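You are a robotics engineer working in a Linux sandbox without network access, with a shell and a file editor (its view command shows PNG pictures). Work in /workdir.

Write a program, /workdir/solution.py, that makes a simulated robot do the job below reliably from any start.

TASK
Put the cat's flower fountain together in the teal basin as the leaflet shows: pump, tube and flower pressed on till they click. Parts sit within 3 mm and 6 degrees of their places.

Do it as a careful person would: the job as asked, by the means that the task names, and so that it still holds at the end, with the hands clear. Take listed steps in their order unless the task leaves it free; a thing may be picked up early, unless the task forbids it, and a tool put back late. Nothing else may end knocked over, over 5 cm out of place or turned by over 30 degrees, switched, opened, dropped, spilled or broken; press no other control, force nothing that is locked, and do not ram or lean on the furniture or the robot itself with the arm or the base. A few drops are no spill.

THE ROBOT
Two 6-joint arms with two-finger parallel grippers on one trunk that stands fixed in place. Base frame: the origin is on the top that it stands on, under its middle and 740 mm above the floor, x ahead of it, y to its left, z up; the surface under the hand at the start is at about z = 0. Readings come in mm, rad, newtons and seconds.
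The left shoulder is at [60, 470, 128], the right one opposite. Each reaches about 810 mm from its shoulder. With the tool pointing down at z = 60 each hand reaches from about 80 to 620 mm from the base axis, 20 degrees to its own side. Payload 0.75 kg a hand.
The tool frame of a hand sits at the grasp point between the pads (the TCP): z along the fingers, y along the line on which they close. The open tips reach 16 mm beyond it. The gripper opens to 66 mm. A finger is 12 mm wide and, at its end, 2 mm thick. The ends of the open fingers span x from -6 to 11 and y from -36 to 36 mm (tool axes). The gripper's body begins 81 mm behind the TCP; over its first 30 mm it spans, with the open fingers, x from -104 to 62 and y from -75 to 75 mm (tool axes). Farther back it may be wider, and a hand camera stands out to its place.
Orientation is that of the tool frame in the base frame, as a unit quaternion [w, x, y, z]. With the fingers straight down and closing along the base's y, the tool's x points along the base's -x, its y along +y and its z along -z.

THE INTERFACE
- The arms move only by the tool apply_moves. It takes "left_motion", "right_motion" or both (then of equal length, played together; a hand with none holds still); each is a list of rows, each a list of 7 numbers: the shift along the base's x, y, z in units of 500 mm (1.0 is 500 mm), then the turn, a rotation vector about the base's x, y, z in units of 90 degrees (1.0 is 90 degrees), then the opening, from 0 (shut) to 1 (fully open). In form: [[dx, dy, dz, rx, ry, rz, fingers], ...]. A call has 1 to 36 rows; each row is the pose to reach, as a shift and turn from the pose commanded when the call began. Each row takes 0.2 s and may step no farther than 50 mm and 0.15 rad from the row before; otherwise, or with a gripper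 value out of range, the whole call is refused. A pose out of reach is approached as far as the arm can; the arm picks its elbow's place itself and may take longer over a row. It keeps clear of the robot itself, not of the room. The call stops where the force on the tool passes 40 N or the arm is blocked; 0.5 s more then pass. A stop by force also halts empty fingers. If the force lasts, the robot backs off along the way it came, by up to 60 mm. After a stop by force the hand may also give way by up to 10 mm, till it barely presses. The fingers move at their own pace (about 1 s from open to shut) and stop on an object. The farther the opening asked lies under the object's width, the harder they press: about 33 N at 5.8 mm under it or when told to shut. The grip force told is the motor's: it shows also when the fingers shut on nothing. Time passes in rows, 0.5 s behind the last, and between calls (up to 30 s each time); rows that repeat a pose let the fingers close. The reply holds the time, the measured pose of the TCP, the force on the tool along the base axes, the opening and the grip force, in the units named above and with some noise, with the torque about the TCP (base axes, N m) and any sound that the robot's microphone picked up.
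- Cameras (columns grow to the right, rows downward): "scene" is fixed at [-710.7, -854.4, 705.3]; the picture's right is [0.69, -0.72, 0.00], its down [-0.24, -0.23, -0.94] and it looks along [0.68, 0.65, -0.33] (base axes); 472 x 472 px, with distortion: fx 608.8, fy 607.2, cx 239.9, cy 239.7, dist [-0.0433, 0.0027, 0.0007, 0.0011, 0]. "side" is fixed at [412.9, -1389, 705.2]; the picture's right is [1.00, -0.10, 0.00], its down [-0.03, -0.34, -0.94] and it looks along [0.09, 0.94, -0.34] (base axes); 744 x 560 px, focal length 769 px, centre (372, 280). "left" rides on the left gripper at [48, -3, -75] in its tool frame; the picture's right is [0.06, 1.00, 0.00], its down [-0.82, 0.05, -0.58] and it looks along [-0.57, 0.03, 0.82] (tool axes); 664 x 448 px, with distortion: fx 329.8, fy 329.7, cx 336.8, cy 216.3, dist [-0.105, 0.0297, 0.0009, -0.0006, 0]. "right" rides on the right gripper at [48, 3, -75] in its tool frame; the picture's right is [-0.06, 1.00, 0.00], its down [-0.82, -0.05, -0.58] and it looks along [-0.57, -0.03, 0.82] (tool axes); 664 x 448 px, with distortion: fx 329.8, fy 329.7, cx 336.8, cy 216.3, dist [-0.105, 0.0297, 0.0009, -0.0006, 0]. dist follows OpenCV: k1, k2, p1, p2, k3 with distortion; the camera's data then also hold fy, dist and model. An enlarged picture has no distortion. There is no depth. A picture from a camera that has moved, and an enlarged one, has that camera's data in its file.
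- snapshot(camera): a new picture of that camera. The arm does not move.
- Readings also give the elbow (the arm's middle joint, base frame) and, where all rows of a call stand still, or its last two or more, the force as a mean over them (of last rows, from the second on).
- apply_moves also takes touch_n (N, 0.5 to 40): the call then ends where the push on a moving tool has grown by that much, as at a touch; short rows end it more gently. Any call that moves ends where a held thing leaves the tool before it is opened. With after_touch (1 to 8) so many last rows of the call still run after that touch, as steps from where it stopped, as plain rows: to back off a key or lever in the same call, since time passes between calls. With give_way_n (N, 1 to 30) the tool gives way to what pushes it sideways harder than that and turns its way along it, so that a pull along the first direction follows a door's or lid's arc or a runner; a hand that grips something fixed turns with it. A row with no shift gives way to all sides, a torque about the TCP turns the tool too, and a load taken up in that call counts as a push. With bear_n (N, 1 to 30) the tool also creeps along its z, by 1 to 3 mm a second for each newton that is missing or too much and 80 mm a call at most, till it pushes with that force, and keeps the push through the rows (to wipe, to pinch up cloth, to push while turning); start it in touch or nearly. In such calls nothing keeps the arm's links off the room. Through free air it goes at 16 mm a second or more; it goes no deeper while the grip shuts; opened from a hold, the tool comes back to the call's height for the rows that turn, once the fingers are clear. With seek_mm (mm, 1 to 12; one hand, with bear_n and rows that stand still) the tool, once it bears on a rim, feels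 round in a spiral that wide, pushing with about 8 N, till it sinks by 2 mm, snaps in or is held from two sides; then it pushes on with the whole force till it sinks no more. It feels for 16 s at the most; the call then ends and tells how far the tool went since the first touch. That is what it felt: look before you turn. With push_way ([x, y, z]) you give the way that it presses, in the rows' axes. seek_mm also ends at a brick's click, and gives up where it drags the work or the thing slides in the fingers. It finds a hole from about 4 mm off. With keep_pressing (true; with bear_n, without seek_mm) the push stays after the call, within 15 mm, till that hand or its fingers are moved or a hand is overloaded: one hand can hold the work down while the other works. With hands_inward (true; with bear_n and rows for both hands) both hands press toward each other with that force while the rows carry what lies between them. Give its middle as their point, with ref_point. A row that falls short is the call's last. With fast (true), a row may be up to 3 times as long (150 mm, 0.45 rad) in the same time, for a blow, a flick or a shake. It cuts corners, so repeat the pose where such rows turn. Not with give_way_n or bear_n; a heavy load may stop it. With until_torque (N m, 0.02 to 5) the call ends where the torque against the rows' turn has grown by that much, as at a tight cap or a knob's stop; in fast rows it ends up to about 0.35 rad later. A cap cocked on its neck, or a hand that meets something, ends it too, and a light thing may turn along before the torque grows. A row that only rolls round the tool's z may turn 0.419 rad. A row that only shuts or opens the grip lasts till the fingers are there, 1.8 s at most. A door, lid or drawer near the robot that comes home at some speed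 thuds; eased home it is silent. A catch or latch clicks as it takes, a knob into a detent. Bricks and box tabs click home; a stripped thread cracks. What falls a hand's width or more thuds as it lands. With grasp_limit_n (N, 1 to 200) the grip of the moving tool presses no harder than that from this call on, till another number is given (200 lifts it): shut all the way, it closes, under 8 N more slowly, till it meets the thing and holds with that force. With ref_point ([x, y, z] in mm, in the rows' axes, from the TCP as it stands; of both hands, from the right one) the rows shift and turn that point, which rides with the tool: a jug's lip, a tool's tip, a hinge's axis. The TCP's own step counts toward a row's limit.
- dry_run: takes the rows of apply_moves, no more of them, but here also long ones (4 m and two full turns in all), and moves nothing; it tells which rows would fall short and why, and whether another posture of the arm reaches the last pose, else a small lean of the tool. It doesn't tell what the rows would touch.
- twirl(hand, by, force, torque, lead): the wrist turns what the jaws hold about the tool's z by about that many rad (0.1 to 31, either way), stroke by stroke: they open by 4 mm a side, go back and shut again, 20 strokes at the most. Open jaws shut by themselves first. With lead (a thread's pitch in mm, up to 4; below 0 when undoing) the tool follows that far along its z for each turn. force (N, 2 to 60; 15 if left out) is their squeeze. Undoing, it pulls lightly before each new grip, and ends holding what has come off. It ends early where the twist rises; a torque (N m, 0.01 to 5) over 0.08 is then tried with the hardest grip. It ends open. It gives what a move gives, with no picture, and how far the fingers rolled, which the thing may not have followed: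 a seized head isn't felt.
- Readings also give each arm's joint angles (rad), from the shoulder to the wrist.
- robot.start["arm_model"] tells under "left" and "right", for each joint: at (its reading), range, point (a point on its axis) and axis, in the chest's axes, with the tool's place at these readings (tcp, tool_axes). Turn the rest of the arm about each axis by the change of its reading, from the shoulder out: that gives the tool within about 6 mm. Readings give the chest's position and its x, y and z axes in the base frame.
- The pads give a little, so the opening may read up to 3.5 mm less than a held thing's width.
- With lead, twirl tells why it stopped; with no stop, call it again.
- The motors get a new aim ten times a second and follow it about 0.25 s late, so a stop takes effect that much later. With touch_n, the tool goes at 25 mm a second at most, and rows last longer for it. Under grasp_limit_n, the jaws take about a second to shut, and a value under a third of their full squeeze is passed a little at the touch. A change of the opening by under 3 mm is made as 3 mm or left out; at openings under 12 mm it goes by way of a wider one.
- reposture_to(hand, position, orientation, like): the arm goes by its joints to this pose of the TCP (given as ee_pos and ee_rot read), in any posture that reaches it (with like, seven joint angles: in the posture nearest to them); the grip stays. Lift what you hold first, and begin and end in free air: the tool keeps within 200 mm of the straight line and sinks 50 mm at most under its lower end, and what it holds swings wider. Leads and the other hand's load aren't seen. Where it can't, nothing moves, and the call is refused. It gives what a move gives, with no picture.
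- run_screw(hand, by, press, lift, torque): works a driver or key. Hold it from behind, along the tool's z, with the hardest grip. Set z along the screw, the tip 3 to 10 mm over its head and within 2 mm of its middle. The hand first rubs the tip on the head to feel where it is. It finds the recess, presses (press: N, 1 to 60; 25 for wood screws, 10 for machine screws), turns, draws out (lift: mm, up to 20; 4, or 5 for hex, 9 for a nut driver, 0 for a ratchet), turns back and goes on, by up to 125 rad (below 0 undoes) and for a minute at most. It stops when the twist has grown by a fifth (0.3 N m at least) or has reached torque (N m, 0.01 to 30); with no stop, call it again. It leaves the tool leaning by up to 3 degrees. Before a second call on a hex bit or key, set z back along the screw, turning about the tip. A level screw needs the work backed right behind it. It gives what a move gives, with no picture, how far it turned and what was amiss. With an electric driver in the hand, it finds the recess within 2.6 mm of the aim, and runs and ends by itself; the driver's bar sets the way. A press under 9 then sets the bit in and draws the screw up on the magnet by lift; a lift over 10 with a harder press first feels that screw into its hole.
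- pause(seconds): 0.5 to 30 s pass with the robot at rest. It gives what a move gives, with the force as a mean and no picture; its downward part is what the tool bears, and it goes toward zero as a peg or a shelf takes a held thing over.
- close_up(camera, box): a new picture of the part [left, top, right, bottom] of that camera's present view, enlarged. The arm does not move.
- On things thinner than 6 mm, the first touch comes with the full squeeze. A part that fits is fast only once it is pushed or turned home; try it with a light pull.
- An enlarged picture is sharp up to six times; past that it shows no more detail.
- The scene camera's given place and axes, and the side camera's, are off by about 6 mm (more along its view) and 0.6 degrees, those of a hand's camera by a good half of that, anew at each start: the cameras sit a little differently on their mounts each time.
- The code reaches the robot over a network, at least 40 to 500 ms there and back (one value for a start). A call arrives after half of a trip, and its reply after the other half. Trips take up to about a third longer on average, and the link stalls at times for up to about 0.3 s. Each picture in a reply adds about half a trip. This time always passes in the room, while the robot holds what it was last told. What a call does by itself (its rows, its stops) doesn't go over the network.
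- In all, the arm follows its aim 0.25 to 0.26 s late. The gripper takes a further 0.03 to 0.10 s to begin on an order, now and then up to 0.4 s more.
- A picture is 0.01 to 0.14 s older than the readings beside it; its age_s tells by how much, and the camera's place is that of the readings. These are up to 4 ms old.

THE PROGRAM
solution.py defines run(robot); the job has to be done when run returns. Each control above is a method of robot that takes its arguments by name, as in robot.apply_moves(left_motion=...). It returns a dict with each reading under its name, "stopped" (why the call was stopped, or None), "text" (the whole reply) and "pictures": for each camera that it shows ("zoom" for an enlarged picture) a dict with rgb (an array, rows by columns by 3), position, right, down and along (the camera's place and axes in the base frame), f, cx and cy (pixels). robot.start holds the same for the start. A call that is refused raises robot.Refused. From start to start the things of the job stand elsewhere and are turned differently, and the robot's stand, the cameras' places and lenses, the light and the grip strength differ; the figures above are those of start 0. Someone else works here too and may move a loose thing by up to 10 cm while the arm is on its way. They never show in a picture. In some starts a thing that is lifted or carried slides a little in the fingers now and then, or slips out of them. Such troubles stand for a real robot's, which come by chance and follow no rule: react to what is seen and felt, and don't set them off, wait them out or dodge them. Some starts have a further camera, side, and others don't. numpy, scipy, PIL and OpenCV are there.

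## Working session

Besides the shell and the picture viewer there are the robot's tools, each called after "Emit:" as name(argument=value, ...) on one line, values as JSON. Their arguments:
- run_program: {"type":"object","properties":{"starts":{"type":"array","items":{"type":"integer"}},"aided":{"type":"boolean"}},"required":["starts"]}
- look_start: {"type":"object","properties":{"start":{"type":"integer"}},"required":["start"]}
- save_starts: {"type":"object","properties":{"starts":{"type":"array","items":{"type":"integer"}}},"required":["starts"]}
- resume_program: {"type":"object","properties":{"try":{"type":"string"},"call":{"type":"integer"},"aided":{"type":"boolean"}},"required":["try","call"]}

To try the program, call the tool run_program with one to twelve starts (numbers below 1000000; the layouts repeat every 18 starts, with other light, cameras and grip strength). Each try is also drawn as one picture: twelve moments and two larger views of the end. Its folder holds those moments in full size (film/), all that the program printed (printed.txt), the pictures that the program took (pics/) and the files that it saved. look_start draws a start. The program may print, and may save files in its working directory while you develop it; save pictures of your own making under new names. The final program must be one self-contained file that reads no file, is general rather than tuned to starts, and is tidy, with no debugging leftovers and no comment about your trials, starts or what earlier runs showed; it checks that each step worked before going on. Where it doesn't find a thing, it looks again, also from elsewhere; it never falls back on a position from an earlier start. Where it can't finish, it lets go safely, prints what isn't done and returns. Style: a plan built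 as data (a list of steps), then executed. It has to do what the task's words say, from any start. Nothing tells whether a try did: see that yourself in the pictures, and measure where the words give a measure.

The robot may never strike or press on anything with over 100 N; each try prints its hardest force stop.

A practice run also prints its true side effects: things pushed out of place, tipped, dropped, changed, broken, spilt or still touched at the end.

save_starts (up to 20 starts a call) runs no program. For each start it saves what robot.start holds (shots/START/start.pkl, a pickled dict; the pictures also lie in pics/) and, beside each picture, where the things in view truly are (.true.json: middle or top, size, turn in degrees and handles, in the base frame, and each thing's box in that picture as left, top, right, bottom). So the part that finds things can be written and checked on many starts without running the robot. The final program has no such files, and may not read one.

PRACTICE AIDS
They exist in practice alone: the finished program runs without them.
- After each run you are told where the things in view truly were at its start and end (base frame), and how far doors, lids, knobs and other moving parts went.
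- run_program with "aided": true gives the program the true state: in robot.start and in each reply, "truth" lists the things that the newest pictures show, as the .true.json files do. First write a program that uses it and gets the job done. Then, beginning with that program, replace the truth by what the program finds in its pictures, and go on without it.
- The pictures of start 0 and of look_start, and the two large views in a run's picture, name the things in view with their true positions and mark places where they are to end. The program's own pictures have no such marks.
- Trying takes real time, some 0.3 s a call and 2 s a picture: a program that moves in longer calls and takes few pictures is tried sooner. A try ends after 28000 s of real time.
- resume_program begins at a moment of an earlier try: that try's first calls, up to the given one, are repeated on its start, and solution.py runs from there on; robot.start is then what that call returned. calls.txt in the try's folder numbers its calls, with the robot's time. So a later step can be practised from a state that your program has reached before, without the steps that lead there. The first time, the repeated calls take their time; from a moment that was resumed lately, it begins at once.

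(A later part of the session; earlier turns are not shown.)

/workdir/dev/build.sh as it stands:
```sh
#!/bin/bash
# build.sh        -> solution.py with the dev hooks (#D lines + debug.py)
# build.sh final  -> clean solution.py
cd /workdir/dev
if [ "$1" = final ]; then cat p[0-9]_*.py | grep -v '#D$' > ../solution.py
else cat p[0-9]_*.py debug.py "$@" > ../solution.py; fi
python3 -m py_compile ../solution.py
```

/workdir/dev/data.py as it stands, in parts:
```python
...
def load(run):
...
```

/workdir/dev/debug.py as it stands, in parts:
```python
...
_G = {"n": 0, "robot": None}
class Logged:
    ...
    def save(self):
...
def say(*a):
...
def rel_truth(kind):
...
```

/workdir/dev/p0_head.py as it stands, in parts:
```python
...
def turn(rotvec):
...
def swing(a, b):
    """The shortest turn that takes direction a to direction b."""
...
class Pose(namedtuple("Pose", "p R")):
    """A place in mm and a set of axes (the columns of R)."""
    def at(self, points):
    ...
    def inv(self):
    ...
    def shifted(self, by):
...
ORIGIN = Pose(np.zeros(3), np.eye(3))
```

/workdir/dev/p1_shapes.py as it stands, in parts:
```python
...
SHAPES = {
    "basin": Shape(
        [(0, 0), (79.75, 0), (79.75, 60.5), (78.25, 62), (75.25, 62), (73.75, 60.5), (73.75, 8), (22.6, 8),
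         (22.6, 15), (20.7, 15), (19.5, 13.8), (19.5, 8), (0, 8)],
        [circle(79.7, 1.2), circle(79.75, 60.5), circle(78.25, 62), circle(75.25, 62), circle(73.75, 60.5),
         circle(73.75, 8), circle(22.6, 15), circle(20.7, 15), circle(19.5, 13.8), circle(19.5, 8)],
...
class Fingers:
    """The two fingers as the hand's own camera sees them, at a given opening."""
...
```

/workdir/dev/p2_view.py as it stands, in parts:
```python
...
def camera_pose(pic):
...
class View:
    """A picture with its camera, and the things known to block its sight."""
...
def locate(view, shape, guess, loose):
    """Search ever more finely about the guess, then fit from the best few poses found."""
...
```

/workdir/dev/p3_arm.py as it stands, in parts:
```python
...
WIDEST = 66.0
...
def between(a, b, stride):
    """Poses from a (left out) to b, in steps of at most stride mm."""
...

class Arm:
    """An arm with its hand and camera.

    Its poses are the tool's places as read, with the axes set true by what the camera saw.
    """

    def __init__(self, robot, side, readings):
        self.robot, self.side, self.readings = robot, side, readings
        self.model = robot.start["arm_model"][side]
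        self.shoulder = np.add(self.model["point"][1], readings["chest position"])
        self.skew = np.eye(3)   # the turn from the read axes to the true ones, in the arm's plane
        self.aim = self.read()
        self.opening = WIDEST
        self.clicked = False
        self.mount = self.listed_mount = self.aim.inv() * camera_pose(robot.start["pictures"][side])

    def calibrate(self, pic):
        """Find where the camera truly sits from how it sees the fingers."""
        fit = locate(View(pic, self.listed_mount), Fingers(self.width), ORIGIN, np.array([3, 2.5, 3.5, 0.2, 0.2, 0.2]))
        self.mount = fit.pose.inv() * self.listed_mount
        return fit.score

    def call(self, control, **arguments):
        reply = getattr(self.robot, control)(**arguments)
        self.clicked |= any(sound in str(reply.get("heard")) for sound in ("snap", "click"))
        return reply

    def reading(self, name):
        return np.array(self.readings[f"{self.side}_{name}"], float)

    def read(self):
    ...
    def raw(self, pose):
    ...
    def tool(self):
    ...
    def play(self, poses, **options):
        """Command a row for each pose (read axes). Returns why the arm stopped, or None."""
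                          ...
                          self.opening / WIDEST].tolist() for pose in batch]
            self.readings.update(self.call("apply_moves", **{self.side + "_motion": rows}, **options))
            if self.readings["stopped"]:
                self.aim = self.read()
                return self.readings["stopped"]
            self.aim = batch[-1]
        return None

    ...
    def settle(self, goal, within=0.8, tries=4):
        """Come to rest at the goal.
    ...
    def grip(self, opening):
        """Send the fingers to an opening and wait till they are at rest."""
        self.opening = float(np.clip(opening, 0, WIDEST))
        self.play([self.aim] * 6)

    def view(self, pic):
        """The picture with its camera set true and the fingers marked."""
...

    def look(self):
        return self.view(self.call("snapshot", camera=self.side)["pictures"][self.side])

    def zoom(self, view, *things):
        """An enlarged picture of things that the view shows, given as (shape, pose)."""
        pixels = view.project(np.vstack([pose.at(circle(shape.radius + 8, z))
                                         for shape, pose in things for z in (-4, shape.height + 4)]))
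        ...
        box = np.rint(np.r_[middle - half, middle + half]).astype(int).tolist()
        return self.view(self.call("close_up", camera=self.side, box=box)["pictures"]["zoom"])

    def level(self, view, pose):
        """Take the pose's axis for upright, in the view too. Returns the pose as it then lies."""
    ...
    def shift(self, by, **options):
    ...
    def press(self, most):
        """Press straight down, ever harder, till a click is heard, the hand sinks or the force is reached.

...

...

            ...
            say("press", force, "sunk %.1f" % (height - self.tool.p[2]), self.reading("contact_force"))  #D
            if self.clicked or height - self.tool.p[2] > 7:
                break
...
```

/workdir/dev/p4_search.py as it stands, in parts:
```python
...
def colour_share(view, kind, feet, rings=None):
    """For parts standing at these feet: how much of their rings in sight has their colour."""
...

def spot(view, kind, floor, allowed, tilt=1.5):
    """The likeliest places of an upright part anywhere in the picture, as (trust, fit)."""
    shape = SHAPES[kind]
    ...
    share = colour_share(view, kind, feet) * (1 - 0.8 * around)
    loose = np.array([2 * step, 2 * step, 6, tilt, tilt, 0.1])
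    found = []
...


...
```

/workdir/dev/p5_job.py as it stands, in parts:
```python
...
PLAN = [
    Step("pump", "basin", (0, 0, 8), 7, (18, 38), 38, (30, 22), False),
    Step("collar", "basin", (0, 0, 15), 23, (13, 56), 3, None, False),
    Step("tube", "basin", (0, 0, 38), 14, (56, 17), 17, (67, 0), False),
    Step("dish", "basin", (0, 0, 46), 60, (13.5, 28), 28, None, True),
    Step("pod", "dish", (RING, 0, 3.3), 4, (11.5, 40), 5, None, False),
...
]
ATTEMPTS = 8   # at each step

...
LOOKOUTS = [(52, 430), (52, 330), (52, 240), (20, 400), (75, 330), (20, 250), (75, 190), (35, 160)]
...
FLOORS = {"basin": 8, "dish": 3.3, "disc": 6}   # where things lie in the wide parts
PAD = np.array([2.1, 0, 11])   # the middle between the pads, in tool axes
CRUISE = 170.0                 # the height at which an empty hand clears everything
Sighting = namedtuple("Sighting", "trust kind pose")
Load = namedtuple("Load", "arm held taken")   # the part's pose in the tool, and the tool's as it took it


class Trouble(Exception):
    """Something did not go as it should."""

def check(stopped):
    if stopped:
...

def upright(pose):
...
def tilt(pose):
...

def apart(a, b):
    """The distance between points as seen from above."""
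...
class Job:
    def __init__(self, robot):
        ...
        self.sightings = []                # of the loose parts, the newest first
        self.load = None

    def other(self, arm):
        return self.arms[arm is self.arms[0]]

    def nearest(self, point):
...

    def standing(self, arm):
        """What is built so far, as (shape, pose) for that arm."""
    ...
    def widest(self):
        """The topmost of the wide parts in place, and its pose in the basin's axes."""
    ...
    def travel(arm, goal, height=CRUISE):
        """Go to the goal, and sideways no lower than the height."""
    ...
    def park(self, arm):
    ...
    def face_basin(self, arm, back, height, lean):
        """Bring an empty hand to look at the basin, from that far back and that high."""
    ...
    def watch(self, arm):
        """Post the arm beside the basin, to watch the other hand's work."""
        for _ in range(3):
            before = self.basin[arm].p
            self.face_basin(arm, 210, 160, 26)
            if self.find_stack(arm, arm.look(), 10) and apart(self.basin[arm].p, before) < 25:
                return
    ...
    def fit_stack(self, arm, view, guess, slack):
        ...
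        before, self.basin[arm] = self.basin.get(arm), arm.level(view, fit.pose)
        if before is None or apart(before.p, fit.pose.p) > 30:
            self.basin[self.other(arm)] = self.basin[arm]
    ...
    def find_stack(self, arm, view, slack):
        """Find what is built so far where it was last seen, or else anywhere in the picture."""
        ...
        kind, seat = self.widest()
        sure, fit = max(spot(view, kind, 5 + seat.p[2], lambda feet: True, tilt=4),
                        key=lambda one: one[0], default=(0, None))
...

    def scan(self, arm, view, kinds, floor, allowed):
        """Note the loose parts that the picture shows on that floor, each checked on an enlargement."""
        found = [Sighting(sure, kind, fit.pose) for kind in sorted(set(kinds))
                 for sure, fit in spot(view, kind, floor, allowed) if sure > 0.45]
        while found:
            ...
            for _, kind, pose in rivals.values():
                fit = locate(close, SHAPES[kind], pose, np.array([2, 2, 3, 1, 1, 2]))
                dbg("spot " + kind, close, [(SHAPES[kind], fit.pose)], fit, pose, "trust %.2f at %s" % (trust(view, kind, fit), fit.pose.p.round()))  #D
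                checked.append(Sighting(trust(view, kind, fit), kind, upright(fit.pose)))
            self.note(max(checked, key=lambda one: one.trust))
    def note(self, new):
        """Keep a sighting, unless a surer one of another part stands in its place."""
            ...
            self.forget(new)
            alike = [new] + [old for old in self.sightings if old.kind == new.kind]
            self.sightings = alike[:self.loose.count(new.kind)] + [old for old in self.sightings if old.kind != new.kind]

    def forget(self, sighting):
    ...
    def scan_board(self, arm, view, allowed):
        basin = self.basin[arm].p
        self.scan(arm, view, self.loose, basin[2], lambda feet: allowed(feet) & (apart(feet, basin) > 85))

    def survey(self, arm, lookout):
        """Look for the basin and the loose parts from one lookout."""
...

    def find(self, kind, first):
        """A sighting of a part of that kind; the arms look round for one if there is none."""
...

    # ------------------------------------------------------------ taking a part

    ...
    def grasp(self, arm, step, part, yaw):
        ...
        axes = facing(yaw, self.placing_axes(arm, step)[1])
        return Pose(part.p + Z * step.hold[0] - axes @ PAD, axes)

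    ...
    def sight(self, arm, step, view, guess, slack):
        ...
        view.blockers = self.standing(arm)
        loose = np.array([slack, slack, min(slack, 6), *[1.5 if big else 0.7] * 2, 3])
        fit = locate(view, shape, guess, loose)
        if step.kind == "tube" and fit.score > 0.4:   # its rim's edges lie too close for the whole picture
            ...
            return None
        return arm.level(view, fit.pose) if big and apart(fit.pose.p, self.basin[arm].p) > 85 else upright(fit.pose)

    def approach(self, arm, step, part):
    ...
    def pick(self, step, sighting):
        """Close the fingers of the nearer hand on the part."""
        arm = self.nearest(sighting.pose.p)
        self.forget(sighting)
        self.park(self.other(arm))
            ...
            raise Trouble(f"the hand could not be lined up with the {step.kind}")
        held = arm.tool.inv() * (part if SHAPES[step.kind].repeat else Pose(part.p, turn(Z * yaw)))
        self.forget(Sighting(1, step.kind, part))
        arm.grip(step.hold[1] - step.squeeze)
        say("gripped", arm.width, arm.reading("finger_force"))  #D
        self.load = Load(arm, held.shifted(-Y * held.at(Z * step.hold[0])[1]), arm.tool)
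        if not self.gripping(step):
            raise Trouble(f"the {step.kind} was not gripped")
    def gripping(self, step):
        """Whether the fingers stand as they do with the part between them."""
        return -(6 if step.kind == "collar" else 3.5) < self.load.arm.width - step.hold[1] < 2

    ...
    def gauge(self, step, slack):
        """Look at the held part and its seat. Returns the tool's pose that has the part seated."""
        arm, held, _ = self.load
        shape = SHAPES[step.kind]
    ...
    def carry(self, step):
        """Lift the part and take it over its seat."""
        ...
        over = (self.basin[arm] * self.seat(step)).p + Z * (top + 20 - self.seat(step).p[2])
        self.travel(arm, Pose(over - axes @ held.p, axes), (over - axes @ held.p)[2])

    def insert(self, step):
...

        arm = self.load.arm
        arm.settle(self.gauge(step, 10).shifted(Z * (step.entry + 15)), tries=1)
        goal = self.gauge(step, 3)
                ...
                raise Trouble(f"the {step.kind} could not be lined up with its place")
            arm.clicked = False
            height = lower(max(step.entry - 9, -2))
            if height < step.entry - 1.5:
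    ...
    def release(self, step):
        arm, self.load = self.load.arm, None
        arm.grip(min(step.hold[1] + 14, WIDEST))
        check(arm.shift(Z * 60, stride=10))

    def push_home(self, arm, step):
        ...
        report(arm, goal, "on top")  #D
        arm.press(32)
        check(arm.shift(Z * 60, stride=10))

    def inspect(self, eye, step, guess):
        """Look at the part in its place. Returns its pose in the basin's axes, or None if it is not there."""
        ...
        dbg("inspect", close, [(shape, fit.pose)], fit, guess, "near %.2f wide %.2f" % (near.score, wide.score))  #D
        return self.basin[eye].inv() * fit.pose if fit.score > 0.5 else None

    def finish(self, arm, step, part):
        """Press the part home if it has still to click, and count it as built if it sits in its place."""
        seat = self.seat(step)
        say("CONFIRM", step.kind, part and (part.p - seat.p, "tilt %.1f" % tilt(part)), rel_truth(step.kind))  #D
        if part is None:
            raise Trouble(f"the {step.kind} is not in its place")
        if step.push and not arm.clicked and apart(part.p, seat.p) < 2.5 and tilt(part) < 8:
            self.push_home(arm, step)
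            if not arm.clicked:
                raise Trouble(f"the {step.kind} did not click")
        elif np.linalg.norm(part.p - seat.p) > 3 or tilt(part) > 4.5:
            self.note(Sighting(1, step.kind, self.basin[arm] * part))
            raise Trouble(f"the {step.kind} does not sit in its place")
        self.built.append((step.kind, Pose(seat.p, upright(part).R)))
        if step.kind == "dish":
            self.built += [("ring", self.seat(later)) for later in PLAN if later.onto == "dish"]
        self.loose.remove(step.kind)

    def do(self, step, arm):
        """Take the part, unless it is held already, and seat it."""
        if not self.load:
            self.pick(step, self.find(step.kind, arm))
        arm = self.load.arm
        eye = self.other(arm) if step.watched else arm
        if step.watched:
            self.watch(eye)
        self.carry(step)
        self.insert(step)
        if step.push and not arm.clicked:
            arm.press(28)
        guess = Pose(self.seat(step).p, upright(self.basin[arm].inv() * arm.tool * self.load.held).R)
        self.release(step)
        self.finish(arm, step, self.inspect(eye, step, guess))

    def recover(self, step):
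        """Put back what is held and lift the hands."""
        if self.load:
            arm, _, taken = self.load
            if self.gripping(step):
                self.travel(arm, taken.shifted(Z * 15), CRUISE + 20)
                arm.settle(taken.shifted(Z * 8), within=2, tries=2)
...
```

```bash
cd /workdir && grep -h mount runs/01[5678]*/log.txt | awk '{printf "%.2f ", $3}'; echo; cat dev/data.py dev/mont.py; cp dev/p5_job.py dev/old_p5_018.txt; cp dev/p3_arm.py dev/old_p3_018.txt; cat runs/018_start115/printed.txt | head; grep -h CONFIRM runs/01[678]*/log.txt | awk '{print $3}' | sort | uniq -c; for k in pump tube flower; do grep -h "CONFIRM $k" runs/01[678]*/log.txt | sed 's/.*array(\[//; s/\]).*//' | awk -F, '{printf "%s", $3}'; echo; done
```

```text
0.97 0.99 0.98 0.92 0.97 0.97 0.98 0.95 0.95 0.91 0.97 0.99 0.98 0.93 0.98 0.98 0.97 0.99 0.95 0.91 0.98 0.97 0.98 0.96 0.95 0.91 0.98 0.94 0.98 0.93 0.96 0.92 0.94 0.97 0.98 0.96 0.98 0.98 0.98 0.98 0.98 0.94 0.98 0.92 
from vt import *
import time
class FakeRobot:
    def __init__(s,start): s.start=start
def load(run):
    log=pickle.load(open(glob.glob(f'/workdir/runs/{run}/log.pkl')[0],'rb'))
    return log
def views(run,calib=True):
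    log=load(run); st=log[0][2]; rd=dict(st); arms={h:Arm(FakeRobot(st),h,rd) for h in('left','right')}
    for h,a in arms.items():
        f=locate(View(st['pictures'][h],a.listed_mount),Fingers(a.width),Pose(np.zeros(3),np.eye(3)),np.array([3,2.5,3.5,.2,.2,.2]))
        a.mount=f.pose.inv()*a.listed_mount; a.mscore=f.score; a.moff=f.pose.p
    for n,kw,r in log[1:]:
        if n in('snapshot','close_up'):
            a=arms.get(kw['camera'])
            if a: yield a,a.view(list(r['pictures'].values())[0]),r
        else: rd.update(r)
def unspec(s):
    if isinstance(s,str): return SHAPES[s]
    if s[0]=='stack': return Stack([(k,Pose(*p)) for k,p in s[1]])
    if s[0]=='squashed': return Squashed(SHAPES[s[1]],s[2])
class Case:
    def __init__(s,c,run):
        s.__dict__.update(c); s.run=run; s.guess=Pose(*c['guess']); s.pose=Pose(*c['pose']); s.spec=c['shape']; s.shape=unspec(c['shape'])
    def view(s):
        v=View(s.pic,Pose(*s.camera)); v.tool=Pose(*s.tool)
        v.covered=np.unpackbits(s.covered)[:v.covered.size].reshape(v.covered.shape)
        v.blockers=[(unspec(k),Pose(*p)) for k,p in s.blockers]
        return v
def cases(run): return [Case(c,run) for c in pickle.load(open(f'/workdir/runs/{run}/cases.pkl','rb'))]
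import sys,glob
from PIL import Image, ImageDraw
import numpy as np
def mont(ims,out,cols=3,w=500,labels=None):
    ims=[Image.fromarray(i) if isinstance(i,np.ndarray) else i for i in ims]
    h=max(int(i.size[1]*w/i.size[0]) for i in ims)
    W=Image.new('RGB',(cols*w,h*((len(ims)+cols-1)//cols)))
    for k,i in enumerate(ims):
        j=i.convert('RGB').resize((w,int(i.size[1]*w/i.size[0])),Image.LANCZOS)
        if labels: ImageDraw.Draw(j).text((3,3),str(labels[k]),fill=(255,0,255))
        W.paste(j,((k%cols)*w,(k//cols)*h))
    W.save(out)
if __name__=='__main__':
    cols,w=int(sys.argv[1]),int(sys.argv[2]); fs=sys.argv[3:]
    mont([Image.open(f) for f in fs],'/tmp/m.png',cols,w,[f.split('/')[-1] for f in fs])
collar: stopped in row 2 (left hand): the held thing left the tool; the commanded pose is now the measured one
     18 collar
     18 disc
     18 dish
     18 flower
     38 pod
     18 pump
     18 tube
 -0.1 -0.0 -0.3 -0.1 -0.1 -0.2 -0.2 -0.2 -0.2 -0.2 -0.2 -0.1 -0.1 -0.3 -0.2 -0.1 -0.2 -0.4
  0.7  0.6  0.6  0.7  0.7  0.8  0.5  0.6  1.5  0.6  0.6  0.7  0.7  0.7  0.7  0.6  0.5  0.4
 -0.8 -1.1 -1.3 -1.0 -0.9 -0.7 -1.0 -1.3 -1.5 -1.2 -1.1 -1.5 -0.9 -0.7 -1.1 -1.3 -0.8 -1.4
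```

```bash
cd /workdir/dev && python3 - <<'E'
import re
def sub(path, a, b, n=1):
    s=open(path).read()
    assert s.count(a)>=1, (path, a)
    if n==1: assert s.count(a)==1, (path, a, s.count(a))
    open(path,'w').write(s.replace(a,b))

P='p3_arm.py'
sub(P,'''class Arm:
    """An arm with its hand and camera.
''','''class Link:
    """The robot, with its newest readings and whether a click has been heard."""

    def __init__(self, robot):
        self.robot, self.start = robot, robot.start
        self.readings = dict(robot.start)
        self.clicked = False

    def call(self, control, **arguments):
        reply = getattr(self.robot, control)(**arguments)
        self.clicked |= any(sound in str(reply.get("heard")) for sound in ("snap", "click"))
        if control == "apply_moves":
            self.readings = reply
        return reply


class Arm:
    """An arm with its hand and camera.
''')
sub(P,'''    def __init__(self, robot, side, readings):
        self.robot, self.side, self.readings = robot, side, readings
        self.model = robot.start["arm_model"][side]
        self.shoulder = np.add(self.model["point"][1], readings["chest position"])
''','''    def __init__(self, link, side):
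        self.link, self.side = link, side
        self.model = link.start["arm_model"][side]
        self.shoulder = np.add(self.model["point"][1], link.start["chest position"])
''')
sub(P,'''        self.clicked = False
        self.mount = self.listed_mount = self.aim.inv() * camera_pose(robot.start["pictures"][side])

    def calibrate(self, pic):
        """Find where the camera truly sits from how it sees the fingers."""
        fit = locate(View(pic, self.listed_mount), Fingers(self.width), ORIGIN, np.array([3, 2.5, 3.5, 0.2, 0.2, 0.2]))
        self.mount = fit.pose.inv() * self.listed_mount
        return fit.score

    def call(self, control, **arguments):
        reply = getattr(self.robot, control)(**arguments)
        self.clicked |= any(sound in str(reply.get("heard")) for sound in ("snap", "click"))
        return reply

    def reading(self, name):
        return np.array(self.readings[f"{self.side}_{name}"], float)
''','''        self.mount = self.listed_mount = self.aim.inv() * camera_pose(link.start["pictures"][side])
        self.mount_score = 0.5
        self.calibrate(link.start["pictures"][side])

    def calibrate(self, pic):
        """Find where the camera truly sits from how it sees the fingers, unless that is well known."""
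        if self.mount_score < 0.8:
            loose = np.array([3, 2.5, 3.5, 0.2, 0.2, 0.2])
            fit = locate(View(pic, self.listed_mount), Fingers(self.width), ORIGIN, loose)
            say("mount", fit.score, fit.pose.p)  #D
            if fit.score > self.mount_score:
                self.mount, self.mount_score = fit.pose.inv() * self.listed_mount, fit.score

    def reading(self, name):
        return np.array(self.link.readings[f"{self.side}_{name}"], float)
''')
sub(P,'''            self.readings.update(self.call("apply_moves", **{self.side + "_motion": rows}, **options))
            if self.readings["stopped"]:
                self.aim = self.read()
                return self.readings["stopped"]
''','''            stopped = self.link.call("apply_moves", **{self.side + "_motion": rows}, **options)["stopped"]
            if stopped:
                self.aim = self.read()
                return stopped
''')
sub(P,'''        self.play([self.aim] * 6)
''','''        for _ in range(3):
            if not self.play([self.aim] * 6):
                break
''')
sub(P,'''    def look(self):
        return self.view(self.call("snapshot", camera=self.side)["pictures"][self.side])
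''','''    def look(self):
        pic = self.link.call("snapshot", camera=self.side)["pictures"][self.side]
        if self.opening == WIDEST:
            self.calibrate(pic)
        return self.view(pic)
''')
sub(P,'''        return self.view(self.call("close_up", camera=self.side, box=box)["pictures"]["zoom"])
''','''        close = self.view(self.link.call("close_up", camera=self.side, box=box)["pictures"]["zoom"])
        close.blockers = view.blockers
        return close
''')
sub(P,'if self.clicked or height','if self.link.clicked or height')
E
python3 - <<'E'
import sys; sys.path.insert(0,'/workdir/dev')
import pickle
log=pickle.load(open('/workdir/runs/018_start115/log.pkl','rb'))
for n,k,r in log[1:6]: print(n, list(r.keys()))
E
cat /workdir/dev/replay.py | head -60; cat /workdir/dev/vt.py | head -20
```

```text
apply_moves ['stopped', 'text', 'time_s', 'left_ee_pos', 'left_ee_rot', 'left_contact_force', 'left_torque', 'left_width', 'left_finger_force', 'left_joint angles', 'left_elbow', 'right_ee_pos', 'right_ee_rot', 'right_contact_force', 'right_torque', 'right_width', 'right_finger_force', 'right_joint angles', 'right_elbow', "right joints allow a turn about the tool's z of", 'chest position', 'chest axes', 'head pan, tilt', 'truth', 'pictures']
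apply_moves ['stopped', 'text', 'time_s', 'left_ee_pos', 'left_ee_rot', 'left_contact_force', 'left_mean force', 'left_torque', 'left_width', 'left_finger_force', 'left_joint angles', 'left_elbow', 'right_ee_pos', 'right_ee_rot', 'right_contact_force', 'right_mean force', 'right_torque', 'right_width', 'right_finger_force', 'right_joint angles', 'right_elbow', "right joints allow a turn about the tool's z of", 'chest position', 'chest axes', 'head pan, tilt', 'truth', 'pictures']
apply_moves ['stopped', 'text', 'time_s', 'left_ee_pos', 'left_ee_rot', 'left_contact_force', 'left_torque', 'left_width', 'left_finger_force', 'left_joint angles', 'left_elbow', 'right_ee_pos', 'right_ee_rot', 'right_contact_force', 'right_torque', 'right_width', 'right_finger_force', 'right_joint angles', 'right_elbow', "left joints allow a turn about the tool's z of", 'chest position', 'chest axes', 'head pan, tilt', 'truth', 'pictures']
apply_moves ['stopped', 'text', 'time_s', 'left_ee_pos', 'left_ee_rot', 'left_contact_force', 'left_mean force', 'left_torque', 'left_width', 'left_finger_force', 'left_joint angles', 'left_elbow', 'right_ee_pos', 'right_ee_rot', 'right_contact_force', 'right_mean force', 'right_torque', 'right_width', 'right_finger_force', 'right_joint angles', 'right_elbow', "left joints allow a turn about the tool's z of", 'chest position', 'chest axes', 'head pan, tilt', 'truth', 'pictures']
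snapshot ['stopped', 'text', 'taken', 'truth', 'pictures']
"""replay.py RUN: rerun a try's own solution.py on its logged replies; saves runs/RUN/cases.pkl (inputs of every fit)."""
import sys, os, pickle, tempfile
import numpy as np
run = '/workdir/runs/' + sys.argv[1]
log = pickle.load(open(run + '/log.pkl', 'rb'))
class Refused(Exception): pass
class Replay:
    Refused = Refused
    def __init__(s): s.start, s.i = log[0][2], 0
    def __getattr__(s, name):
        def call(**kw):
            s.i += 1
            assert log[s.i][0] == name, (s.i, name, log[s.i][0])
            return log[s.i][2]
        return call
G = {}
exec(compile(open(run + '/solution.py').read(), 'solution', 'exec'), G)
robot = Replay(); cases = []
def P(p): return (np.array(p.p), np.array(p.R))
def spec(sh):
    for k, v in G['SHAPES'].items():
        if v is sh: return k
    if type(sh).__name__ == 'Stack': return ('stack', [(spec(s), P(p)) for s, p in sh.parts])
    if type(sh).__name__ == 'Squashed': return ('squashed', spec(sh.shape), sh.scale[1])
    return ('other',)
def dbg(tag, view, items, fit, guess, extra=''):
    i = robot.i
    while log[i][0] not in ('snapshot', 'close_up'): i -= 1
    j = next(j for j in range(i, 0, -1) if log[j][0] in ('snapshot', 'close_up') and list(log[j][2]['pictures'].values())[0]['rgb'].shape == view.rgb.shape and (np.asarray(list(log[j][2]['pictures'].values())[0]['rgb']) == view.rgb).all())
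    pic = list(log[j][2]['pictures'].values())[0]
    cases.append(dict(n=len(cases) + 1, tag=tag, call=j, side=log[j][1]['camera'], pic={k: v for k, v in pic.items()}, camera=P(view.camera), tool=P(view.tool), covered=np.packbits(view.covered), blockers=[(spec(s), P(p)) for s, p in view.blockers], shape=spec(items[0][0]), guess=P(guess), pose=P(fit.pose), score=fit.score, truth=log[j][2].get('truth')))
G['dbg'] = dbg; G['say'] = lambda *a: None; G['Logged'].save = lambda s: None
os.chdir(tempfile.mkdtemp())
try: G['run'](robot)
finally:
    print(sys.argv[1], 'replayed', robot.i, 'of', len(log) - 1, len(cases), 'cases')
    pickle.dump(cases, open(run + '/cases.pkl', 'wb'))
import sys,pickle,json,glob
sys.path.insert(0,'/workdir/dev')
import numpy as np
np.set_printoptions(suppress=True,linewidth=200,precision=2)
for f in sorted(glob.glob('/workdir/dev/p[0-9]_*.py')): exec(compile(open(f).read(),f,'exec'))
from mont import mont
def draw(view,items,k=1,crop=None):
    im=cv2.resize(view.rgb,None,fx=k,fy=k,interpolation=cv2.INTER_CUBIC)
    allp=[]
    for n,(shape,pose) in enumerate(items):
        own,px,nr=view.outline(shape,pose,gap=6)
        allp.append(px)
        for u,v in px: cv2.circle(im,(int(((u+.5)*k-.5)*8),int(((v+.5)*k-.5)*8)),6,[(255,0,0),(255,0,255),(0,255,0)][n%3],-1,cv2.LINE_AA,3)
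    if crop is not None and len(np.vstack(allp)):
        a=np.vstack(allp); lo=np.maximum(a.min(0)-crop,0)*k; hi=(a.max(0)+crop)*k
        im=im[int(lo[1]):int(hi[1]),int(lo[0]):int(hi[0])]
    return im
def truth(s):
    th={}
    for f in sorted(glob.glob(f'/workdir/shots/{s}/pics/*.true.json')):
```

```bash
cd /workdir/dev && python3 - <<'E'
def sub(path, a, b, n=1):
    s=open(path).read()
    assert s.count(a)==n, (path, a, s.count(a))
    open(path,'w').write(s.replace(a,b))
P='p4_search.py'
sub(P,'def spot(view, kind, floor, allowed, tilt=1.5):','def spot(view, kind, floor, allowed, lean):')
sub(P,'"""The likeliest places of an upright part anywhere in the picture, as (trust, fit)."""','"""The likeliest places of a part that stands on that floor within some degrees of lean, as (trust, fit)."""')
sub(P,'6, tilt, tilt, 0.1])','6, lean, lean, 0.1])')

P='p5_job.py'
sub(P,'ATTEMPTS = 8   # at each step','ATTEMPTS = 10   # at each step')
sub(P,'''Load = namedtuple("Load", "arm held taken")   # the part's pose in the tool, and the tool's as it took it
''','''Load = namedtuple("Load", "held foot axes")   # the part's pose in the tool; its foot and the tool's axes when taken
''')
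sub(P,'''def check(stopped):''','''class Missing(Trouble):
    """A thing is not seen from any lookout."""


def check(stopped):''')
sub(P,'''def apart(a, b):''','''def resting(pose):
    """A part's pose as it stands: upright, unless it plainly leans on something."""
    return upright(pose) if tilt(pose) < 4 else pose


def apart(a, b):''')
sub(P,'''    def __init__(self, robot):
        readings = dict(robot.start)
        self.arms = [Arm(robot, side, readings) for side in ("left", "right")]
''','''    def __init__(self, robot):
        self.link = Link(robot)
        self.arms = [Arm(self.link, side) for side in ("left", "right")]
        self.arm = self.arms[0]            # the arm at work
''')
sub(P,'''        self.load = None

    def other''','''        self.load = None                   # what the arm at work holds

    def other''')
sub(P,'''    def standing(self, arm):''','''    def sighted(self, kind):
        return [one for one in self.sightings if one.kind == kind]

    def standing(self, arm):''')
sub(P,'apart(before.p, fit.pose.p) > 30','apart(before.p, fit.pose.p) > 20')
sub(P,'lambda feet: True, tilt=4),','lambda feet: True, 4),')
sub(P,'''    def scan(self, arm, view, kinds, floor, allowed):''','''    def scan(self, arm, view, kinds, floor, allowed, lean):''')
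sub(P,'spot(view, kind, floor, allowed) if','spot(view, kind, floor, allowed, lean) if')
sub(P,'np.array([2, 2, 3, 1, 1, 2]))','np.array([2, 2, 3, 0.7 * lean, 0.7 * lean, 2]))')
sub(P,'kind, upright(fit.pose)))','kind, resting(fit.pose)))')
sub(P,'''            alike = [new] + [old for old in self.sightings if old.kind == new.kind]
            self.sightings = alike[:self.loose.count(new.kind)] + [old for old in self.sightings if old.kind != new.kind]
''','''            others = [old for old in self.sightings if old.kind != new.kind]
            self.sightings = [new, *self.sighted(new.kind)][:self.loose.count(new.kind)] + others
''')
sub(P,'(apart(feet, basin) > 85))','(apart(feet, basin) > 85), 1.5)')
s=open(P).read()
a=s.index('    def find(self, kind, first):'); b=s.index('    # ------------------------------------------------------------ taking a part')
s=s[:a]+'''    def search(self, found):
        """Go from lookout to lookout, the best ones first, till found() holds. Returns whether it does."""
        for lookouts in (LOOKOUTS[:3], LOOKOUTS[3:]):
            for arm in (self.arm, self.other(self.arm)):
                for lookout in lookouts:
                    if found():
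                        return True
                    self.survey(arm, lookout)
        return found()

    def explore(self):
        """Look over the whole board."""
        for arm in self.arms:
            for lookout in LOOKOUTS[:3]:
                self.survey(arm, lookout)
        if not self.search(lambda: self.basin):
            raise Missing("the basin was not found")

    def search_basin(self, arm, step):
        """Look for a lost part on what is built. Returns its pose in the basin's axes if it is at its seat."""
        self.park(self.other(arm))
        self.face_basin(arm, 100, 175, 0)
        view = arm.look()
        self.find_stack(arm, view, 10)
        view.blockers = self.standing(arm)
        basin, seat, (wide, base) = self.basin[arm], self.seat(step), self.widest()
        placed = [basin.at(pose.p) for kind, pose in self.built if kind == step.kind]
        known = len(self.sighted(step.kind))
        places = [(basin.at(seat.p), 12), (basin.at(base.p + Z * FLOORS[wide]), 80), (basin.at(seat.p + Z * step.entry), 25)]
        for middle, radius in places:
            self.scan(arm, view, [step.kind], middle[2],
                      lambda feet: np.all([apart(feet, middle) < radius] + [apart(feet, p) > 35 for p in placed], axis=0), 5)
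            if len(self.sighted(step.kind)) > known:
                found = self.sighted(step.kind)[0]
                part = basin.inv() * found.pose
                say("IN BASIN", step.kind, part.p - seat.p, "tilt %.1f" % tilt(part), rel_truth(step.kind))  #D
                if np.linalg.norm(part.p - seat.p) > 7:
                    return None
                self.forget(found)
                return self.inspect(arm, step, Pose(seat.p, upright(part).R)) or part
        return None

'''+s[b:]
open(P,'w').write(s)
sub(P,'return Pose(part.p + Z * step.hold[0] - axes @ PAD, axes)','return Pose(part.at(Z * step.hold[0]) - axes @ PAD, axes)')
sub(P,'''        loose = np.array([slack, slack, min(slack, 6), *[1.5 if big else 0.7] * 2, 3])
''','''        lean = 3 if tilt(guess) > 4 else 1.5 if big else 0.7
        loose = np.array([slack, slack, min(slack, 6), lean, lean, 3])
''')
sub(P,'''        return arm.level(view, fit.pose) if big and apart(fit.pose.p, self.basin[arm].p) > 85 else upright(fit.pose)
''','''        if big and tilt(guess) < 4 and apart(fit.pose.p, self.basin[arm].p) > 85:
            return arm.level(view, fit.pose)
        return resting(fit.pose)
''')
sub(P,'''        arm = self.nearest(sighting.pose.p)
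        self.forget(sighting)''','''        arm = self.arm = self.nearest(sighting.pose.p)
        self.forget(sighting)''')
sub(P,'''        held = arm.tool.inv() * (part if SHAPES[step.kind].repeat else Pose(part.p, turn(Z * yaw)))
''','''        if not SHAPES[step.kind].repeat:   # a round part's axes are set by the hand's
            part = Pose(part.p, swing(Z, part.axis) @ turn(Z * yaw))
        held = arm.tool.inv() * part
''')
sub(P,'''        self.load = Load(arm, held.shifted(-Y * held.at(Z * step.hold[0])[1]), arm.tool)
''','''        self.load = Load(held.shifted(-Y * held.at(Z * step.hold[0])[1]), part.p, arm.tool.R)
        self.link.clicked = False
''')
sub(P,'self.load.arm.width - step.hold[1]','self.arm.width - step.hold[1]')
sub(P,'arm, held, _ = self.load','arm, held = self.arm, self.load.held',2)
sub(P,'''        arm = self.load.arm
        arm.settle(self.gauge''','''        arm = self.arm
        arm.settle(self.gauge''')
sub(P,'            arm.clicked = False\n','            self.link.clicked = False\n')
sub(P,'''        arm, self.load = self.load.arm, None
        arm.grip(min(step.hold[1] + 14, WIDEST))
        check(arm.shift(Z * 60, stride=10))
''','''        self.load = None
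        self.arm.grip(min(step.hold[1] + 14, WIDEST))
        check(self.arm.shift(Z * 60, stride=10))
''')
sub(P,'''        arm.press(32)
        check(arm.shift(Z * 60, stride=10))
''','''        arm.press(32)
        check(arm.shift(Z * 60, stride=10))
        arm.grip(WIDEST)
''')
sub(P,'''        return self.basin[eye].inv() * fit.pose if fit.score > 0.5 else None
''','''        say("colour %.2f" % colour_share(view, step.kind, fit.pose.p[None])[0])  #D
        return self.basin[eye].inv() * fit.pose if fit.score > 0.5 else None
''')
s=open(P).read()
a=s.index('    def finish(self, arm, step, part):')
s=s[:a]+'''    def finish(self, arm, step, part):
        """Press the part home if it has still to click, and count it as built if it sits in its place."""
        seat = self.seat(step)
        for _ in range(3):
            say("CONFIRM", step.kind, part and (part.p - seat.p, "tilt %.1f" % tilt(part)), rel_truth(step.kind))  #D
            if part and step.push and not self.link.clicked and apart(part.p, seat.p) < 2.5 and tilt(part) < 8:
                self.push_home(arm, step)
                part = self.inspect(arm, step, Pose(seat.p, upright(part).R))
            else: break  #D
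        if part is None:
            raise Trouble(f"the {step.kind} is not in its place")
        if not (step.push and self.link.clicked):
            if np.linalg.norm(part.p - seat.p) > (2.5 if step.push else 3) or tilt(part) > 4.5:
                self.note(Sighting(1, step.kind, self.basin[arm] * part))
                raise Trouble(f"the {step.kind} does not sit in its place")
            if step.push:
                print(f"The {step.kind} sits in its place under the full push, but no click was heard.")
        self.built.append((step.kind, Pose(seat.p, upright(part).R)))
        if step.kind == "dish":
            self.built += [("ring", self.seat(later)) for later in PLAN if later.onto == "dish"]
        self.loose.remove(step.kind)
        self.link.clicked = False

    # ------------------------------------------------------------ whole steps

    def do(self, step):
        """Find the step's part, take it, seat it and see that it sits."""
        if not self.basin:
            self.explore()
        for arm in (self.arm, self.other(self.arm)):
            if len(self.sighted(step.kind)) < self.loose.count(step.kind):
                part = self.search_basin(arm, step)
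                if part:
                    return self.finish(arm, step, part)
        if not self.search(lambda: self.sighted(step.kind)):
            raise Missing(f"the {step.kind} was not found")
        self.pick(step, self.sighted(step.kind)[0])
        arm = self.arm
        eye = self.other(arm) if step.watched else arm
        if step.watched:
            self.watch(eye)
        self.carry(step)
        self.insert(step)
        if step.push and not self.link.clicked:
            arm.press(28)
        guess = Pose(self.seat(step).p, upright(self.basin[arm].inv() * arm.tool * self.load.held).R)
        self.release(step)
        return self.finish(arm, step, self.inspect(eye, step, guess))

    def put_back(self, step):
        """Stand the held part where it was taken from."""
        arm, (held, foot, axes) = self.arm, self.load
        axes = swing(axes @ held.axis, Z) @ axes
        goal = Pose(foot - axes @ held.p, axes)
        self.travel(arm, goal.shifted(Z * 15), CRUISE + 20)
        arm.settle(goal.shifted(Z * 8), within=2, tries=2)
        arm.shift(-Z * 10, stride=3, touch_n=6)

    def recover(self, step):
        """Put back what is held, unless it is fast in its seat, and lift the hands."""
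        if self.load:
            if self.gripping(step) and not self.link.clicked:
                self.put_back(step)
            self.release(step)
        for arm in self.arms:
            if arm.tool.p[2] < CRUISE - 20:
                arm.grip(max(arm.opening, min(arm.width + 12, WIDEST)))
                check(arm.shift(Z * (CRUISE + 15 - arm.tool.p[2]), stride=15))

    def withdraw(self, step):
        """Leave the hands empty and clear of the work."""
        self.recover(step)
        for arm in self.arms:
            self.park(arm)


def persist(robot, job, action, step):
    """Try the action, and after a trouble recover and try again. Returns whether it got done."""
    failures = 0
    while failures < ATTEMPTS:
        try:
            if failures:
                job.recover(step)
            action(step)
            return True
        except (Trouble, robot.Refused) as trouble:
            print(f"At the {step.kind}: {trouble}")
            say("TROUBLE", step.kind, trouble, rel_truth(step.kind))  #D
            if isinstance(trouble, Missing) and DEV_SHORT: return False  #D
            failures += ATTEMPTS / 2 if isinstance(trouble, Missing) else 1
    return False


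def run(robot):
    robot = watch(robot)  #D
    try:  #D
        assemble(robot)  #D
    finally:  #D
        robot.save()  #D
def assemble(robot):  #D
    job = Job(robot)
    for step in PLAN:
        if not persist(robot, job, job.do, step):
            break
    persist(robot, job, job.withdraw, step)
    print("Not done: " + ", ".join(job.loose) if job.loose else "The fountain is put together.")
'''
s=s.replace('''        self.travel(arm, Pose(over - axes @ held.p, axes), (over - axes @ held.p)[2])
''','''        goal = Pose(over - axes @ held.p, axes)
        mischief(self, step, goal)  #D
        self.travel(arm, goal, goal.p[2])
''')
open(P,'w').write(s)
E
cat >> debug.py <<'E'


DEV_SHORT = True
MISCHIEF = {}   # layout's basin (x, y) -> {kind: action}


def mischief(job, step, goal):
    """Dev only: rehearse a trouble on the way to the basin."""
    T = _G["robot"].start.get("truth") or []
    b = [t["centre"] for t in T if "basin" in t["name"]]
    todo = next((v for k, v in MISCHIEF.items() if b and np.hypot(b[0][0] - k[0], b[0][1] - k[1]) < 1.5), {})
    what = todo.pop(step.kind, None)
    if what is None: return
    arm = job.arm
    say("MISCHIEF", step.kind, what)
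    if isinstance(what, tuple):   # the basin is believed to be elsewhere
        for a in job.arms: job.basin[a] = job.basin[a].shifted(np.array([*what, 0.0]))
        raise_ = goal.shifted(np.array([*what, 0.0]))
        goal.p[:] = raise_.p
        return
    hold = arm.opening
    if what < 0:   # during the lift, at that share of the height
        arm.shift(Z * (goal.p[2] + 15 - arm.tool.p[2]) * -what, stride=15)
    else:
        arm.shift(Z * (goal.p[2] + 15 - arm.tool.p[2]), stride=15)
        path = between(arm.aim, arm.raw(goal), 30)
        n = max(int(round(what * len(path))), 1)
        arm.play(path[:n])
        if what >= 1: arm.settle(job.gauge(step, 10).shifted(Z * (step.entry + 15)), tries=1)
    arm.grip(min(step.hold[1] + 5, WIDEST))
    arm.grip(hold)
    arm.look()
    raise Trouble("rehearsed drop")
E
./build.sh && grep -n "tilt=\|\.clicked\|load\.arm" p*.py
```

```text
p3_arm.py:33:        self.clicked = False
p3_arm.py:37:        self.clicked |= any(sound in str(reply.get("heard")) for sound in ("snap", "click"))
p3_arm.py:218:            if self.link.clicked or height - self.tool.p[2] > 7:
p5_job.py:366:        self.link.clicked = False
p5_job.py:449:            self.link.clicked = False
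p5_job.py:509:            if part and step.push and not self.link.clicked and apart(part.p, seat.p) < 2.5 and tilt(part) < 8:
p5_job.py:515:        if not (step.push and self.link.clicked):
p5_job.py:525:        self.link.clicked = False
p5_job.py:547:        if step.push and not self.link.clicked:
p5_job.py:565:            if self.gripping(step) and not self.link.clicked:
```

```bash
cd /workdir/dev && python3 - <<'E'
def sub(path, a, b, n=1):
    s=open(path).read()
    assert s.count(a)==n, (path, a, s.count(a))
    open(path,'w').write(s.replace(a,b))
P='p5_job.py'
sub(P,'''        self.travel(arm, goal.shifted(Z * 15), CRUISE + 20)
        arm.settle(goal.shifted(Z * 8), within=2, tries=2)
''','''        self.travel(arm, goal.shifted(Z * 80), CRUISE + 20)
        soft = step.kind == "collar"   # the fingers stand the same with it and without it
        if soft and colour_share(arm.look(), step.kind, (arm.tool * held).p[None])[0] < 0.25:
            return
        arm.settle(goal.shifted(Z * 8), within=2, tries=2)
''')
sub(P,'''            if self.gripping(step) and not self.link.clicked:
''','''            if not self.link.clicked and (self.gripping(step) or self.arm.width > self.arm.opening + 3):
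''')
sub('debug.py','MISCHIEF = {}','''MISCHIEF = {
    (212, 41): dict(pump=-0.3, collar=0.5, pod=0.9, flower=-0.3),
    (231, 47): dict(pump=0.9, collar=1, dish=-0.5, pod=1, disc=1),
    (254, -19): dict(pump=(40, 30), collar=-0.5, dish=(-30, 50), pod=-1, flower=(20, -20)),
    (217, 13): dict(pump=1, tube=-0.2, dish=1, disc=-1, flower=1),
    (236, 54): dict(collar=-1, pod=0.5, disc=0.3, flower=0.5),
    (274, -33): dict(tube=1, dish=0.3, pod=(0, 60), disc=(60, 0), flower=0.85),
    (269, 17): dict(pump=-1, tube=-1),
    (226, 13): dict(collar=0.8, pod=0.7, flower=-1),
}''')
E
./build.sh
```

```text
(no output)
```

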